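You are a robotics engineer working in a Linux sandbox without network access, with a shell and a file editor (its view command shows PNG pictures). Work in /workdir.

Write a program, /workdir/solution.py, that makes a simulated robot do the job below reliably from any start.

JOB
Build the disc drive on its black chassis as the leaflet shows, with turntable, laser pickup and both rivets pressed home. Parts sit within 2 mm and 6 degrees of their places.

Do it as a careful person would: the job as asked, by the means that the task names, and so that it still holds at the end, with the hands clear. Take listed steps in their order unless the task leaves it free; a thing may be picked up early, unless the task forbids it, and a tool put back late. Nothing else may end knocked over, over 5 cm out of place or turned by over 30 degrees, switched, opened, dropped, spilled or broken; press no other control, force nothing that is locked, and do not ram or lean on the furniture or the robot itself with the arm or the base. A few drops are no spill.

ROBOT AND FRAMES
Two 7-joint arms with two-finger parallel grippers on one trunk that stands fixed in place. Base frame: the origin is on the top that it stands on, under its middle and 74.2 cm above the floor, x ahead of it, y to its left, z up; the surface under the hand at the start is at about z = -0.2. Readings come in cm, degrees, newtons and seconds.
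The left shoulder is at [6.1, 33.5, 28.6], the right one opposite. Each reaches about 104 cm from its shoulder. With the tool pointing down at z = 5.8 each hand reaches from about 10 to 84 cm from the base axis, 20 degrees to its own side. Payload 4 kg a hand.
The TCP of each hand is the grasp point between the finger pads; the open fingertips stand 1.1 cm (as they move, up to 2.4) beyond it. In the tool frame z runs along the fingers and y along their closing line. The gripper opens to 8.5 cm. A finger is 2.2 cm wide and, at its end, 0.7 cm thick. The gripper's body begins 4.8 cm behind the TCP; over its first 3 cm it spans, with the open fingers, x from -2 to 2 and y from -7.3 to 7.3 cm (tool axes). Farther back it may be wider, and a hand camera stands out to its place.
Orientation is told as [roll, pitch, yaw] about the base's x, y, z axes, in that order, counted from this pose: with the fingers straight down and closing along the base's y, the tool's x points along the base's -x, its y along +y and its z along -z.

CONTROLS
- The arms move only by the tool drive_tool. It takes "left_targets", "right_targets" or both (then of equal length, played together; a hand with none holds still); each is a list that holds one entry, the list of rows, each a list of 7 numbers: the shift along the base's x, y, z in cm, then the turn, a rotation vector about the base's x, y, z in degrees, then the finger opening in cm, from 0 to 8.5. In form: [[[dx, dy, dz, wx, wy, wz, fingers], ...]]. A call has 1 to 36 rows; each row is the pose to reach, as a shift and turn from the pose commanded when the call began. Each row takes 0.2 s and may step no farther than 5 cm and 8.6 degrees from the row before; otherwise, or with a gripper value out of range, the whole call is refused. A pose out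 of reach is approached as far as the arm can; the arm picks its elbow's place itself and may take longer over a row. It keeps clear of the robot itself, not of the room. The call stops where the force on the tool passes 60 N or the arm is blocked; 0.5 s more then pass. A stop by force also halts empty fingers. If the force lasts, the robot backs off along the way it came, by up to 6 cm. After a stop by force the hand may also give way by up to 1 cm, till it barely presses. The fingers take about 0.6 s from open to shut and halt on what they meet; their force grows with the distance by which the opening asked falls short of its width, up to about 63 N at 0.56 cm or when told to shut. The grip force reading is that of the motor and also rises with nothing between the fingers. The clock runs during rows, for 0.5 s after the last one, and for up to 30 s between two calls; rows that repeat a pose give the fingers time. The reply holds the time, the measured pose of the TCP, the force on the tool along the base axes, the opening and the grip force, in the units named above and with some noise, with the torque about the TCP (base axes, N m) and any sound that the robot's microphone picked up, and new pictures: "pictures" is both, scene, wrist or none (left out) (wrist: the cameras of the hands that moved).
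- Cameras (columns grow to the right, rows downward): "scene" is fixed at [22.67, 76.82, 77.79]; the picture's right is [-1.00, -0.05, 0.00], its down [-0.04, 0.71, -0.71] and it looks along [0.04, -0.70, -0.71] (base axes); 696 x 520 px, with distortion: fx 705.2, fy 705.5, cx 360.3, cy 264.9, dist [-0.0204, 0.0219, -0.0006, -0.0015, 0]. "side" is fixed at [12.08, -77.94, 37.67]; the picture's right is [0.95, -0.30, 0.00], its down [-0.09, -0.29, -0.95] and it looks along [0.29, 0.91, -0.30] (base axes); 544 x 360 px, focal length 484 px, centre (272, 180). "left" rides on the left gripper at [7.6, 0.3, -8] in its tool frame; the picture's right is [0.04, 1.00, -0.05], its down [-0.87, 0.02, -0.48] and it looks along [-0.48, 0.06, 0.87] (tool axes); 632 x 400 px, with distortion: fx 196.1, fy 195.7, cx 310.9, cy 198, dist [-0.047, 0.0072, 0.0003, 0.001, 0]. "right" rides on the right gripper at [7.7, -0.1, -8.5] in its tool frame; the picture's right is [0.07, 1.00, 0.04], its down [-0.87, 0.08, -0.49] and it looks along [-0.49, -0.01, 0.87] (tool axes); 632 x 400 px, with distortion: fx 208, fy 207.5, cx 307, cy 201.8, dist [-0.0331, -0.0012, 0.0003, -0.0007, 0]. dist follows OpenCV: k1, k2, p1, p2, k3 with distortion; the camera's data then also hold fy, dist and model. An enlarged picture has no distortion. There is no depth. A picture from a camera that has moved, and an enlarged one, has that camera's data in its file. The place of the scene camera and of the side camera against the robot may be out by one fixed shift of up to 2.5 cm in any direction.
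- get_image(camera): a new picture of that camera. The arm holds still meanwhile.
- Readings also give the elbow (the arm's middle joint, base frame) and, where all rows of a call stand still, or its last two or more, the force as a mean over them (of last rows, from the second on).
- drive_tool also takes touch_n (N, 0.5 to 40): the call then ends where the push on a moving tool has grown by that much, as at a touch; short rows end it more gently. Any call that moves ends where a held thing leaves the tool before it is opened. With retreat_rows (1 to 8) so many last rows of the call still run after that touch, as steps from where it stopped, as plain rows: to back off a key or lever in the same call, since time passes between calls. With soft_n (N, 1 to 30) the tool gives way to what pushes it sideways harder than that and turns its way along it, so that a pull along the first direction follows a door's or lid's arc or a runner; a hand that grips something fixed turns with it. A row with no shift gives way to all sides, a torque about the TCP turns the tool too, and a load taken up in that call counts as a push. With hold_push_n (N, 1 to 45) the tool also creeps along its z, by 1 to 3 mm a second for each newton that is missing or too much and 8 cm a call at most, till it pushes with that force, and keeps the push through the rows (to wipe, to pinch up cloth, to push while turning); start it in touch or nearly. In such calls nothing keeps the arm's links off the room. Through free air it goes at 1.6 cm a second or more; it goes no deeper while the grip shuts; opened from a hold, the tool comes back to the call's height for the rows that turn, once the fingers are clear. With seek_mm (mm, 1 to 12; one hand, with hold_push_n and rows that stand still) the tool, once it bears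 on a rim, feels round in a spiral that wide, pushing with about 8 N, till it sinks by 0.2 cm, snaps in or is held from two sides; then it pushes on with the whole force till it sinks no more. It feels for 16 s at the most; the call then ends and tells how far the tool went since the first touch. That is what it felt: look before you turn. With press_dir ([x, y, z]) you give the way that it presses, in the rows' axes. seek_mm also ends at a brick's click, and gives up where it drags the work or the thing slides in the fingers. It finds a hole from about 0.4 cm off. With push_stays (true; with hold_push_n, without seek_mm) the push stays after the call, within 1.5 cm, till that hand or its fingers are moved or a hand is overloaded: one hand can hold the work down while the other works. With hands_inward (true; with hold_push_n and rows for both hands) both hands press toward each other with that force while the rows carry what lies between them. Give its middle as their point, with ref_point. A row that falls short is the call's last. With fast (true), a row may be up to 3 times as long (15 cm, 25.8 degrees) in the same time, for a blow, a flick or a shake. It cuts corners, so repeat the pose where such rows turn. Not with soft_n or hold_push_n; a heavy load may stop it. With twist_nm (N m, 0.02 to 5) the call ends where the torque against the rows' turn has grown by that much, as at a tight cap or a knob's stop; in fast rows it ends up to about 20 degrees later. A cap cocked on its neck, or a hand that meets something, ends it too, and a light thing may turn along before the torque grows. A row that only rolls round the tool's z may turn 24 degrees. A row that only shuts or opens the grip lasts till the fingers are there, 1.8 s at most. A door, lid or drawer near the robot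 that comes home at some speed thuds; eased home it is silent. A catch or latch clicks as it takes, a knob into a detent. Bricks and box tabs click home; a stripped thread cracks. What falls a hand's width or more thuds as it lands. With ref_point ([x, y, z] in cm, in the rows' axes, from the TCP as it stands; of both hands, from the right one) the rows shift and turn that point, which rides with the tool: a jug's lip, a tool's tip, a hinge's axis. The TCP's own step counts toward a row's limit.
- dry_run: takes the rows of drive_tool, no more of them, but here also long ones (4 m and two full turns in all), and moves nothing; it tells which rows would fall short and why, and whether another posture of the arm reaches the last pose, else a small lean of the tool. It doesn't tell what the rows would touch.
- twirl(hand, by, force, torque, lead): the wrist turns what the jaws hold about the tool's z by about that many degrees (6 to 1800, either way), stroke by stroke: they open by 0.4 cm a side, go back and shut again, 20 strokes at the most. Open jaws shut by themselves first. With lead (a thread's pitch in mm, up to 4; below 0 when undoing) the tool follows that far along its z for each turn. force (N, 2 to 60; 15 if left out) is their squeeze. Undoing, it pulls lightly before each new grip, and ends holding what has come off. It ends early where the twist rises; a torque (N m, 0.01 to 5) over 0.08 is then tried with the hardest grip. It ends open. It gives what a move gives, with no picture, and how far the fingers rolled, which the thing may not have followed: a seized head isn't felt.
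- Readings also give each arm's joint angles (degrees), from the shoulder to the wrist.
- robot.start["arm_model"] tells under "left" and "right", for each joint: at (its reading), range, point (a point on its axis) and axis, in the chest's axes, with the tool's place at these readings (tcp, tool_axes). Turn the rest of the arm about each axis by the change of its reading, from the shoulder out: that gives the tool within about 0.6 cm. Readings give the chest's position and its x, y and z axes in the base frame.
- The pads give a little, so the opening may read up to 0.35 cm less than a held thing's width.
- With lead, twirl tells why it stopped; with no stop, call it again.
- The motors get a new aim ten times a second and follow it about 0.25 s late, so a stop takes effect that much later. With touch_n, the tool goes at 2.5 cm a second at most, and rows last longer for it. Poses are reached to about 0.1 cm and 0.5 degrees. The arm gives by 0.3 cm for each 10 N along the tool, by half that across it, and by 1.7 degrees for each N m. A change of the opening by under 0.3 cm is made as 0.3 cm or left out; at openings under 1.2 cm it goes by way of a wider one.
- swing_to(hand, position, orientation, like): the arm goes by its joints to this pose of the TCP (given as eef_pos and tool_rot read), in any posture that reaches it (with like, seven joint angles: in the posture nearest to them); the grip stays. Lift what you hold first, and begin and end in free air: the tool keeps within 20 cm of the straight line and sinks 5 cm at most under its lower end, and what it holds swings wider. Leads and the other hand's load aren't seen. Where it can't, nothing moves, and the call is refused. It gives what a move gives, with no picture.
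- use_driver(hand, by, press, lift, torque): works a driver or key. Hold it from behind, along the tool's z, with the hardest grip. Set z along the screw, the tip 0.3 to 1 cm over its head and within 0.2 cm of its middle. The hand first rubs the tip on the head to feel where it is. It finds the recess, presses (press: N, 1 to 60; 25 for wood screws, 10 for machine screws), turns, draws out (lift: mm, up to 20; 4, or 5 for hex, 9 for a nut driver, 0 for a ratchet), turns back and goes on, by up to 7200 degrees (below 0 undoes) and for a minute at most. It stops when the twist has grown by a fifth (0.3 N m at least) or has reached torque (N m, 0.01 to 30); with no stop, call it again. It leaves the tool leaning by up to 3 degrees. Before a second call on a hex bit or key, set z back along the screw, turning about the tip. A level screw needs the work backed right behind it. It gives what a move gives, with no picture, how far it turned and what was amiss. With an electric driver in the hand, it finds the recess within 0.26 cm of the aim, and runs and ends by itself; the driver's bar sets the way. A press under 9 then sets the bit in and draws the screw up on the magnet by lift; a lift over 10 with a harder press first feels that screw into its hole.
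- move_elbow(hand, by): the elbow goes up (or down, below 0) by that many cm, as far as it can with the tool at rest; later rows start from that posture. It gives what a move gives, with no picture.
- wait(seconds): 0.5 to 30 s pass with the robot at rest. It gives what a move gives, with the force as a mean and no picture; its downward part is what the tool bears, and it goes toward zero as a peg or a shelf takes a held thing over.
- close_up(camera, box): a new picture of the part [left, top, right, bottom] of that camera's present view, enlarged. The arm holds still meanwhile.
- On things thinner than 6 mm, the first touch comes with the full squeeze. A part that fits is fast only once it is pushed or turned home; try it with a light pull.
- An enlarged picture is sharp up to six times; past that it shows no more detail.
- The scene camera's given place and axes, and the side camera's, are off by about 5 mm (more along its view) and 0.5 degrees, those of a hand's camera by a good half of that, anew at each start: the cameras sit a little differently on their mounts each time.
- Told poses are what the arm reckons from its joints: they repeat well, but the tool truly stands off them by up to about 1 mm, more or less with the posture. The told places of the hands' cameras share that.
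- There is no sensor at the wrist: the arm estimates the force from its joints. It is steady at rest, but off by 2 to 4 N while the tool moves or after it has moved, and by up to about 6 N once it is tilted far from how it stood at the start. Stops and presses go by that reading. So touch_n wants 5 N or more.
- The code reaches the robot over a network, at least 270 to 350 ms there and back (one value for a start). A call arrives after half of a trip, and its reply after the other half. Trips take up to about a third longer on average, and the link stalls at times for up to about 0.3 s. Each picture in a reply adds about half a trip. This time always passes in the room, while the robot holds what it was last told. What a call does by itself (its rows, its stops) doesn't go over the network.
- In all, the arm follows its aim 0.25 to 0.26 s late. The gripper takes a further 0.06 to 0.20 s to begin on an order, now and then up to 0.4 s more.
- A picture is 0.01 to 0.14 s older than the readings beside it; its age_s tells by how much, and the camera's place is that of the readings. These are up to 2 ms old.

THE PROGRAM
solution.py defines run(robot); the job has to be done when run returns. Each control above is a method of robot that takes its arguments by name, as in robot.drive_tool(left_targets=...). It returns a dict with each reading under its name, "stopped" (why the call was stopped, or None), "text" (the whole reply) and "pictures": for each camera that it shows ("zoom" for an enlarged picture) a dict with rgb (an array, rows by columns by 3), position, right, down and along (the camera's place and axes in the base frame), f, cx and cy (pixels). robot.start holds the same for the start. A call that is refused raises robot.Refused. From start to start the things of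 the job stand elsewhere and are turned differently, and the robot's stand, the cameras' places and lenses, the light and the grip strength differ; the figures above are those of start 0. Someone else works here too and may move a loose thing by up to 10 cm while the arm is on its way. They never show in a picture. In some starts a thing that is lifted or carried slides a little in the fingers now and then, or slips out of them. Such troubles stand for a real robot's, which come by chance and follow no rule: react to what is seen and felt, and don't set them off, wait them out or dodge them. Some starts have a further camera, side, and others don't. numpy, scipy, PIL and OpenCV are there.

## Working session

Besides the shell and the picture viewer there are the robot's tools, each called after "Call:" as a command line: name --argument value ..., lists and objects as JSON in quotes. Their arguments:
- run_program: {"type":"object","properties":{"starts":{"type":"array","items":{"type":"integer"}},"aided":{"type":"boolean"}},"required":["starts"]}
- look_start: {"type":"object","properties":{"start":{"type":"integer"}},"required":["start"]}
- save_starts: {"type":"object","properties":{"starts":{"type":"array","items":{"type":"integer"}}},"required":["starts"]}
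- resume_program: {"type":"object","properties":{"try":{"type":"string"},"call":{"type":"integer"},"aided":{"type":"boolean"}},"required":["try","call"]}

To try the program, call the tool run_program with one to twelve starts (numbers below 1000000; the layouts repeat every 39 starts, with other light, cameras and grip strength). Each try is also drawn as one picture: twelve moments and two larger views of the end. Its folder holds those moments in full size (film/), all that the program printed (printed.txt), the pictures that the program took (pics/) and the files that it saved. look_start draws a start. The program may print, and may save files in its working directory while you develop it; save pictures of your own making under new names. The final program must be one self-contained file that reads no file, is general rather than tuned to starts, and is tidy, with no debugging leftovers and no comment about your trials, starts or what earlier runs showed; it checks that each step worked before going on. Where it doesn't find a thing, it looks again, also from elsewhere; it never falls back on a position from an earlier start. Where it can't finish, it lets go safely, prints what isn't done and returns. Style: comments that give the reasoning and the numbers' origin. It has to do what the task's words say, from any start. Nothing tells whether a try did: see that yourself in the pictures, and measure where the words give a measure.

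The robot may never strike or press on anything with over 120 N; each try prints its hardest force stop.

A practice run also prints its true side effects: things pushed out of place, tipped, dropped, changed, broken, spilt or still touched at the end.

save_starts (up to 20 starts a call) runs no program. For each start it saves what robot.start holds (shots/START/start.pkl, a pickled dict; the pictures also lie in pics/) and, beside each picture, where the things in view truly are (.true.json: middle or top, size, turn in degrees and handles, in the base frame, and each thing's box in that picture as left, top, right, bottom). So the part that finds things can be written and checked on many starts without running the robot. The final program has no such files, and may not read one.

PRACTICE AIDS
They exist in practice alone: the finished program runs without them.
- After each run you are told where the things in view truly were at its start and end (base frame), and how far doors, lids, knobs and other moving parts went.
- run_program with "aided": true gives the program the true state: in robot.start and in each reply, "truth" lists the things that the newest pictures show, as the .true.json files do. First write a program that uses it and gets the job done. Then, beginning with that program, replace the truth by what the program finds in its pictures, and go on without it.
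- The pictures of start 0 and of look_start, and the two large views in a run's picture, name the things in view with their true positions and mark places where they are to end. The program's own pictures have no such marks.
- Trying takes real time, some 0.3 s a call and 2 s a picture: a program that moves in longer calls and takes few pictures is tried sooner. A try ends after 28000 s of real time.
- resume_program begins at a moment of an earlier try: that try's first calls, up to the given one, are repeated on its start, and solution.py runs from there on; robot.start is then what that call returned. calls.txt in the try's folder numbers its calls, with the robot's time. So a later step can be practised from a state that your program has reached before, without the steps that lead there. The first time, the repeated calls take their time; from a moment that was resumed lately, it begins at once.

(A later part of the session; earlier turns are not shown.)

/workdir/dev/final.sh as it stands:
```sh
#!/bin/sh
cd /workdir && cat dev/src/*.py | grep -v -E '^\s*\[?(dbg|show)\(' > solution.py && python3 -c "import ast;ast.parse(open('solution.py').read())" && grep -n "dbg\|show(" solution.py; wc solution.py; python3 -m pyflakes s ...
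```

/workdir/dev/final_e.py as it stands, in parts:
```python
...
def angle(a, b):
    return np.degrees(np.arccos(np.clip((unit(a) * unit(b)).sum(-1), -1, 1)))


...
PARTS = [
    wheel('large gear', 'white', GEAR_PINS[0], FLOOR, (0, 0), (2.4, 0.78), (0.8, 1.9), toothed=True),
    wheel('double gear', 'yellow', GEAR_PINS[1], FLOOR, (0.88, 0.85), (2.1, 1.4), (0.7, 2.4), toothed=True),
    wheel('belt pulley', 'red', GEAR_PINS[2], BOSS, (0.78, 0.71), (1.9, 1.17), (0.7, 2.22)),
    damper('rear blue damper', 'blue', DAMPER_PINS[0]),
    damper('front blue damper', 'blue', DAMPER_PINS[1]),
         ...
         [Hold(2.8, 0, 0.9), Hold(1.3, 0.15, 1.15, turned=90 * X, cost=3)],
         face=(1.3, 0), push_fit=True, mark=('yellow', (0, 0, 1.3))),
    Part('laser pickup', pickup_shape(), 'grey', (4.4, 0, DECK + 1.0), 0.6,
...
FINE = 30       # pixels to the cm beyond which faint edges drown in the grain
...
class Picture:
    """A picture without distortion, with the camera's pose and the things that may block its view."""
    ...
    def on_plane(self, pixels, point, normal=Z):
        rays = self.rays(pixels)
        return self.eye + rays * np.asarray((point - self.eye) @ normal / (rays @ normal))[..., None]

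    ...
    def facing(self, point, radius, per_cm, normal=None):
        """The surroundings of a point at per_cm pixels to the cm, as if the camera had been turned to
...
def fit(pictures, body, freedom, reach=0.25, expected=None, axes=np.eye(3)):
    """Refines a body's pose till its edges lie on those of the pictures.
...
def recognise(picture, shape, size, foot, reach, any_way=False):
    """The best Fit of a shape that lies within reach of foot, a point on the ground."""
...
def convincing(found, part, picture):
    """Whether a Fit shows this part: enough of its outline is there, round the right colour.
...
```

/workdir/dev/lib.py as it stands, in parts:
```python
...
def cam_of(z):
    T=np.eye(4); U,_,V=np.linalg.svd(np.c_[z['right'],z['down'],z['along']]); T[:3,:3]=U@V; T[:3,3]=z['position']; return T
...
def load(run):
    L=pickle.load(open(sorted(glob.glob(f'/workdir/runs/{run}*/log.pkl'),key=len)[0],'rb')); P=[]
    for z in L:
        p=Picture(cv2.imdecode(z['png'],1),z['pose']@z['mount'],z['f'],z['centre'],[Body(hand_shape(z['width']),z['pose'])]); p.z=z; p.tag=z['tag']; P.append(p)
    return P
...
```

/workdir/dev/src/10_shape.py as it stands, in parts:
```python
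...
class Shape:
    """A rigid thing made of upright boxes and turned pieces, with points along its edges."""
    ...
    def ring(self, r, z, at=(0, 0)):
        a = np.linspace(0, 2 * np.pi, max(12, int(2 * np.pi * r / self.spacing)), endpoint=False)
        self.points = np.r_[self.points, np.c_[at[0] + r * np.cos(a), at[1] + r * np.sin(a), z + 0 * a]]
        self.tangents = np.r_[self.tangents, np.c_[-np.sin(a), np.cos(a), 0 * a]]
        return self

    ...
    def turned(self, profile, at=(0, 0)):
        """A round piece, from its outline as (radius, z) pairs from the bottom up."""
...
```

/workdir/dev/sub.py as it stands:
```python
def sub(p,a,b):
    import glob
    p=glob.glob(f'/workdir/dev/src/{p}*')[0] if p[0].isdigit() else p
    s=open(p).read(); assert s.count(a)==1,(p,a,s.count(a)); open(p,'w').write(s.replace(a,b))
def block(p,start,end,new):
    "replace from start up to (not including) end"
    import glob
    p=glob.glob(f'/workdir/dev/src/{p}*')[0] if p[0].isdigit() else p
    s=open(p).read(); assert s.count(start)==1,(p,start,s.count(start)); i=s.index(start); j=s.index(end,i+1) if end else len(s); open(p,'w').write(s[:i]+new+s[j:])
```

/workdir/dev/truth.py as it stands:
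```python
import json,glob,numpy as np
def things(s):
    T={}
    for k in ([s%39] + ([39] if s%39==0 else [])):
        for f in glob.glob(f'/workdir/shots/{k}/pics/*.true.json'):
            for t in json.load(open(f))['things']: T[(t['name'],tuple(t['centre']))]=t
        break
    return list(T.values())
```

View /workdir/view/m2.png

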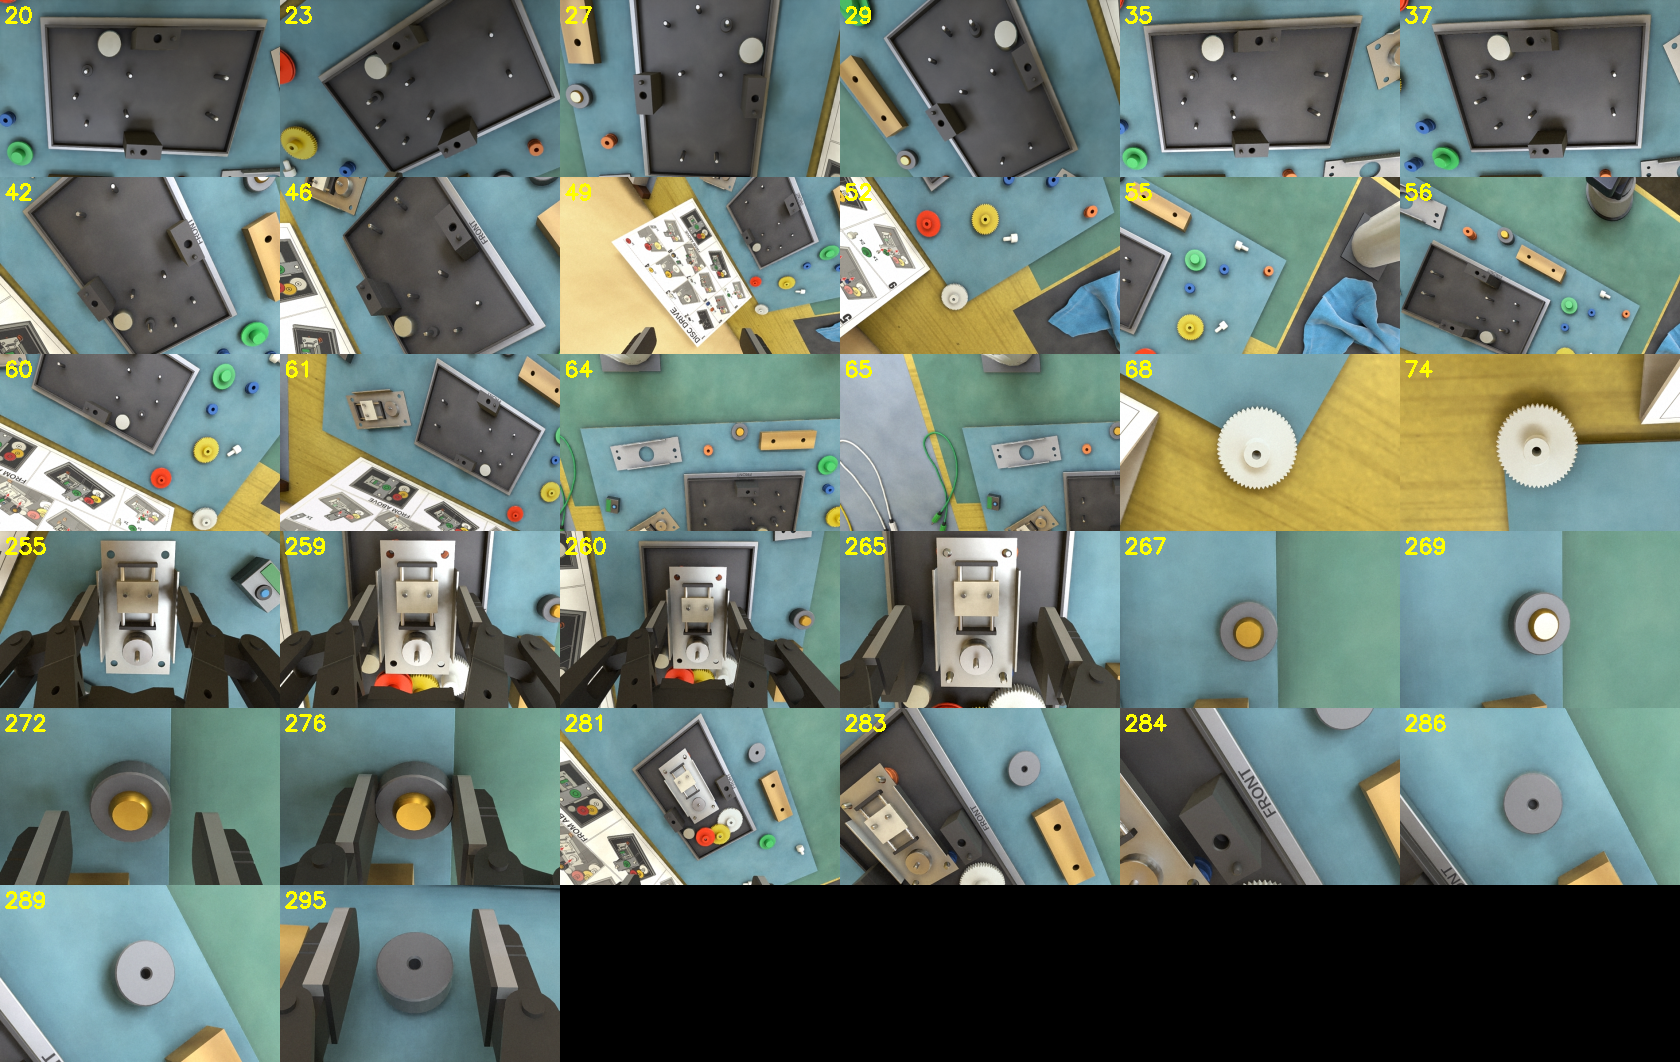

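```bash
cd /workdir && sed -n 1,125p dev/src/10_shape.py; cat > dev/tt.py <<'E'
exec(open('dev/lib.py').read())
def raw(run,n,z):
    d=json.load(open(f'runs/{run}/pics/{n:03d}_zoom.json')); rgb=cv2.imread(f'runs/{run}/pics/{n:03d}_zoom.png')[...,::-1]
    cam=cam_of(d); k=min(1,FINE*(cam[2,3]-z)/d['f'])
    return Picture(cv2.resize(rgb,None,fx=k,fy=k,interpolation=cv2.INTER_AREA),cam,k*d['f'],(k*d['cx']-.5,k*d['cy']-.5))
part=PARTS[8]; ims=[]
mk=lambda:Shape(0.08).turned([(1.4, 0), (1.4, 0.91), (0.72, 0.91), (0.58, 1.32)])
for n in (286,289,350,362,366,375,380,382,401,408,414,416,450,456,462,464,470,476,479,  329,333,336,341,345,347,356,370,373,378,411,437,440,444,459,473,284):
    p=raw('048_start349',n,1.5); h,w=p.rgb.shape[:2]
    foot=p.on_plane(np.array([w/2,h/2]),0.58*Z); o='%d '%n
    for sh in mk(),mk().ring(.3,0):
        f=recognise(p,sh,1.075,foot,2,True); b=f.body
        q=p.facing(b.middle,1.5*b.radius,15); g=fit([q],b,(.05,.05,.05,1,1,1),.1)
        o+='| tilt %3.0f rim %.2f score %3.0f  coarse %.2f %3.0f '%(angle(b.axis,Z),f.rim,f.score,g.rim,g.score)
    print(o,flush=True)
E
OMP_NUM_THREADS=1 python3 dev/tt.py
```

```text
# ------------------------------------------------------------------------------------------------
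# Solid models
# ------------------------------------------------------------------------------------------------

class Shape:
    """A rigid thing made of upright boxes and turned pieces, with points along its edges."""

    def __init__(self, spacing, toothed=False, twofold=False):
        self.spacing = spacing
        self.toothed = toothed
        self.twofold = twofold              # looks the same after half a turn (a round shape: end over end)
        self.boxes = np.zeros((0, 6))       # lower corner, upper corner
        self.cones = np.zeros((0, 6))       # x, y, lower radius, upper radius, lower z, upper z
        self.points = np.zeros((0, 3))
        self.tangents = np.zeros((0, 3))

    def line(self, a, b):
        points, tangents = self._along(np.array(a, float), np.array(b, float))
        self.points, self.tangents = np.r_[self.points, points], np.r_[self.tangents, tangents]
        return self

    def _along(self, a, b):
        """Long edges get fewer points to the cm, lest they outvote the small features that pin a pose down."""
        n = max(1, int(min(norm(b - a), np.sqrt(2 * norm(b - a))) / self.spacing))
        return a + np.outer((np.arange(n) + 0.5) / n, b - a), np.tile(unit(b - a), (n, 1))

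    def ring(self, r, z, at=(0, 0)):
        a = np.linspace(0, 2 * np.pi, max(12, int(2 * np.pi * r / self.spacing)), endpoint=False)
        self.points = np.r_[self.points, np.c_[at[0] + r * np.cos(a), at[1] + r * np.sin(a), z + 0 * a]]
        self.tangents = np.r_[self.tangents, np.c_[-np.sin(a), np.cos(a), 0 * a]]
        return self

    def rectangle(self, xs, ys, z):
        for x in xs:
            self.line((x, ys[0], z), (x, ys[1], z))
        for y in ys:
            self.line((xs[0], y, z), (xs[1], y, z))
        return self

    def box(self, xs, ys, zs, edges=True):
        self.boxes = np.r_[self.boxes, [[min(xs), min(ys), min(zs), max(xs), max(ys), max(zs)]]]
        if edges:
            for z in zs:
                self.rectangle(xs, ys, z)
            for x, y in itertools.product(xs, ys):
                self.line((x, y, zs[0]), (x, y, zs[1]))
        return self

    def turned(self, profile, at=(0, 0)):
        """A round piece, from its outline as (radius, z) pairs from the bottom up."""
        for (r0, z0), (r1, z1) in zip(profile, profile[1:]):
            if z1 > z0:
                self.cones = np.r_[self.cones, [[*at, r0, r1, z0, z1]]]
        for r, z in profile:
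            self.ring(r, z, at)
        return self

    def joined(self, other, at):
        both = Shape(self.spacing)
        both.boxes = np.r_[self.boxes, other.boxes + (*at, *at)]
        both.cones = np.r_[self.cones, other.cones + (at[0], at[1], 0, 0, at[2], at[2])]
        both.points, both.tangents = np.r_[self.points, other.points + at], np.r_[self.tangents, other.tangents]
        return both

    def edges(self, eye):
        """Points and tangents of all edges, with the flanks of the round pieces as seen from eye."""
        points, tangents = [self.points], [self.tangents]
        for x, y, r0, r1, z0, z1 in self.cones:
            far = np.hypot(eye[0] - x, eye[1] - y)
            cosine = (r0 + (r1 - r0) * (eye[2] - z0) / (z1 - z0)) / max(far, 1e-6)
            if abs(cosine) < 1 and z1 - z0 > 0.15:
                for a in np.arctan2(eye[1] - y, eye[0] - x) + np.array([-1, 1]) * np.arccos(cosine):
                    out = np.array([np.cos(a), np.sin(a), 0])
                    p, t = self._along((x, y, z0) + r0 * out, (x, y, z1) + r1 * out)
                    points.append(p)
                    tangents.append(t)
        return np.concatenate(points), np.concatenate(tangents)

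    def hides(self, points, eye, grow=-0.02):
        """Which points the solid hides from eye. It is shrunk a little, so that its own edges show."""
        p = points[:, None]
        d = eye - p
        d = np.where(abs(d) < 1e-9, 1e-9, d)
        a, b = (self.boxes[:, :3] - grow - p) / d, (self.boxes[:, 3:] + grow - p) / d
        enter, leave = np.minimum(a, b).max(2), np.maximum(a, b).min(2)
        hidden = (np.maximum(enter, 0) < np.minimum(leave, 1)).any(1)

        c = self.cones
        off = p[..., :2] - c[:, :2]
        dd, od = (d[..., :2] ** 2).sum(2), (off * d[..., :2]).sum(2)
        root = np.sqrt(np.maximum(od ** 2 - dd * ((off ** 2).sum(2) - (c[:, 2:4].min(1) + grow) ** 2), 0))
        a, b = (c[:, 4] - grow - p[..., 2]) / d[..., 2], (c[:, 5] + grow - p[..., 2]) / d[..., 2]
        enter = np.maximum((-od - root) / dd, np.minimum(a, b))
        leave = np.minimum((-od + root) / dd, np.maximum(a, b))
        return hidden | (np.maximum(enter, 0) < np.minimum(leave, 1)).any(1)

    def distance(self, points):
        """The signed distance of points from the solid."""
        p, b, c = points.T.copy()[:, None], self.boxes.T[..., None], self.cones.T[..., None]
        best = np.full(len(points), np.inf)
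        for out in (np.maximum(b[:3] - p, p - b[3:]),
                    np.array([np.hypot(*(p[:2] - c[:2])) - c[2:4].max(0), np.maximum(c[4] - p[2], p[2] - c[5])])):
            each = np.sqrt((np.maximum(out, 0) ** 2).sum(0)) + np.minimum(out.max(0), 0)
            best = np.minimum(best, each.min(0, initial=np.inf))
        return best

    @property
    def round(self):
        return not len(self.boxes)

    def pieces(self):
        """The corners of each convex piece."""
        return ([np.array(list(itertools.product(*zip(box[:3], box[3:])))) for box in self.boxes]
                + [np.c_[(x, y) + np.r_[r0 * circle(32), r1 * circle(32)], np.repeat((z0, z1), 32)]
                   for x, y, r0, r1, z0, z1 in self.cones])

    def bounds(self):
        corners = np.concatenate(self.pieces)
        return corners.min(0), corners.max(0)

286 | tilt 165 rim 0.81 score  66  coarse 0.89  78 | tilt 165 rim 0.81 score  70  coarse 0.89  85 
289 | tilt 155 rim 0.82 score  63  coarse 0.91  77 | tilt 159 rim 0.80 score  69  coarse 0.90  84 
350 | tilt 170 rim 0.49 score   7  coarse 0.51  16 | tilt 170 rim 0.48 score  10  coarse 0.51  25 
362 | tilt 178 rim 0.57 score  40  coarse 0.57  32 | tilt 178 rim 0.57 score  51  coarse 0.55  38 
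366 | tilt 177 rim 0.51 score  25  coarse 0.48  14 | tilt 177 rim 0.50 score  26  coarse 0.48  24 
375 | tilt 178 rim 0.60 score  40  coarse 0.58  36 | tilt 178 rim 0.60 score  46  coarse 0.59  44 
380 | tilt   8 rim 0.76 score  28  coarse 0.85  43 | tilt 176 rim 0.76 score  55  coarse 0.83  73 
382 | tilt 169 rim 0.54 score  10  coarse 0.56  19 | tilt 168 rim 0.57 score  18  coarse 0.58  23 
401 | tilt  89 rim 0.60 score  49  coarse 0.53  18 | tilt  89 rim 0.60 score  49  coarse 0.53  18 
408 | tilt  93 rim 0.54 score  -2  coarse 0.58  14 | tilt  93 rim 0.54 score  -2  coarse 0.58  14 
414 | tilt  90 rim 0.71 score  80  coarse 0.66  66 | tilt  90 rim 0.71 score  80  coarse 0.66  66 
416 | tilt  90 rim 0.59 score  29  coarse 0.53  21 | tilt  90 rim 0.58 score  31  coarse 0.50  12 
450 | tilt  97 rim 0.41 score -25  coarse 0.55   8 | tilt  97 rim 0.41 score -25  coarse 0.55   8 
456 | tilt  94 rim 0.55 score   4  coarse 0.57  14 | tilt  94 rim 0.55 score   4  coarse 0.57  14 
462 | tilt  90 rim 0.66 score  70  coarse 0.61  58 | tilt  90 rim 0.66 score  70  coarse 0.61  58 
464 | tilt  90 rim 0.55 score  20  coarse 0.51  13 | tilt  90 rim 0.56 score  27  coarse 0.50  12 
470 | tilt 114 rim 0.29 score -53  coarse 0.32 -31 | tilt 114 rim 0.28 score -60  coarse 0.33 -34 
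476 | tilt  90 rim 0.61 score  58  coarse 0.55  42 | tilt  90 rim 0.61 score  58  coarse 0.55  42 
479 | tilt 113 rim 0.29 score -55  coarse 0.37 -23 | tilt 112 rim 0.25 score -68  coarse 0.34 -34 
329 | tilt  88 rim 0.56 score  -2  coarse 0.53  -6 | tilt  88 rim 0.52 score -12  coarse 0.59   6 
333 | tilt  87 rim 0.46 score -30  coarse 0.54  -9 | tilt  87 rim 0.46 score -30  coarse 0.54  -9 
336 | tilt  89 rim 0.36 score -28  coarse 0.46  -9 | tilt  89 rim 0.33 score -37  coarse 0.44 -12 
341 | tilt  55 rim 0.53 score  -8  coarse 0.50 -14 | tilt  55 rim 0.51 score -13  coarse 0.50 -14 
345 | tilt 122 rim 0.36 score -28  coarse 0.28 -28 | tilt 122 rim 0.37 score -29  coarse 0.30 -29 
347 | tilt  56 rim 0.36 score -22  coarse 0.42 -11 | tilt  56 rim 0.36 score -22  coarse 0.42 -11 
356 | tilt  89 rim 0.55 score  21  coarse 0.58  23 | tilt  91 rim 0.61 score  29  coarse 0.63  28 
370 | tilt  86 rim 0.45 score -26  coarse 0.47 -18 | tilt  86 rim 0.45 score -26  coarse 0.47 -18 
373 | tilt  88 rim 0.53 score  20  coarse 0.58  16 | tilt  88 rim 0.51 score  19  coarse 0.59  19 
378 | tilt 115 rim 0.29 score -72  coarse 0.40 -36 | tilt  92 rim 0.22 score -61  coarse 0.30 -33 
411 | tilt  92 rim 0.57 score  25  coarse 0.59  23 | tilt  92 rim 0.62 score  41  coarse 0.63  29 
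437 | tilt  91 rim 0.45 score -30  coarse 0.44 -29 | tilt  99 rim 0.45 score -30  coarse 0.44 -29 
440 | tilt  92 rim 0.30 score -64  coarse 0.37 -38 | tilt  81 rim 0.31 score -45  coarse 0.40 -12 
444 | tilt  88 rim 0.46 score -28  coarse 0.46 -22 | tilt  88 rim 0.43 score -32  coarse 0.47 -19 
459 | tilt  90 rim 0.56 score  23  coarse 0.61  26 | tilt  92 rim 0.41 score -23  coarse 0.57  15 
473 | tilt 160 rim 0.37 score -39  coarse 0.35 -32 | tilt 160 rim 0.38 score -44  coarse 0.33 -42 
284 | tilt  84 rim 0.62 score  27  coarse 0.52   5 | tilt  86 rim 0.49 score   6  coarse 0.58  18 
```

```bash
cd /workdir && python3 - <<'E'
exec(open('dev/sub.py').read())
sub('20',"(0.72, 0.91), (0.58, 1.32)])\n","(0.72, 0.91), (0.58, 1.32)]).ring(0.3, 0)\n")
sub('20',"mark=('yellow', (0, 0, 1.3))","mark=('yellow', (0, 0, 1.1))")
E
cat > dev/tt.py <<'E'
exec(open('dev/lib.py').read())
def raw(run,n,z):
    d=json.load(open(f'runs/{run}/pics/{n:03d}_zoom.json')); rgb=cv2.imread(f'runs/{run}/pics/{n:03d}_zoom.png')[...,::-1]
    cam=cam_of(d); k=min(1,FINE*(cam[2,3]-z)/d['f'])
    return Picture(cv2.resize(rgb,None,fx=k,fy=k,interpolation=cv2.INTER_AREA),cam,k*d['f'],(k*d['cx']-.5,k*d['cy']-.5))
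part=PARTS[8]
for group in (267,269,286,289,350,362,366,375,380,382,401,408,414,416,450,456,462,464,470,476,479,496,498),(329,333,336,341,345,347,356,370,373,378,411,437,440,444,459,473,284):
  o=[]
  for n in group:
    p=raw('048_start349',n,1.5); h,w=p.rgb.shape[:2]
    f=recognise(p,part.shape,1.075,p.on_plane(np.array([w/2,h/2]),0.58*Z),2,True)
    o.append('%d:%.0f%s'%(n,f.score,'+' if convincing(f,part,p) else ''))
  print(' '.join(o))
E
OMP_NUM_THREADS=1 python3 dev/tt.py; sh dev/final.sh; cp solution.py dev/final_f.py; diff dev/final_e.py dev/final_f.py
```

```text
267:110+ 269:109+ 286:70+ 289:69+ 350:10 362:51 366:26 375:46 380:55 382:18 401:49+ 408:-2 414:80+ 416:31 450:-25 456:4 462:70+ 464:27 470:-60 476:58+ 479:-68 496:91+ 498:77+
329:-12 333:-30 336:-37 341:-13 345:-29 347:-22 356:29 370:-26 373:19 378:-61 411:41 437:-30 440:-45 444:-32 459:-23 473:-44 284:6
  2096  13913 109678 solution.py
python3.13: No module named pyflakes
357c357
< TURNTABLE = Shape(0.08).turned([(1.4, 0), (1.4, 0.91), (0.72, 0.91), (0.58, 1.32)])
---
> TURNTABLE = Shape(0.08).turned([(1.4, 0), (1.4, 0.91), (0.72, 0.91), (0.58, 1.32)]).ring(0.3, 0)
418c418
<          face=(1.3, 0), push_fit=True, mark=('yellow', (0, 0, 1.3))),
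---
>          face=(1.3, 0), push_fit=True, mark=('yellow', (0, 0, 1.1))),
```

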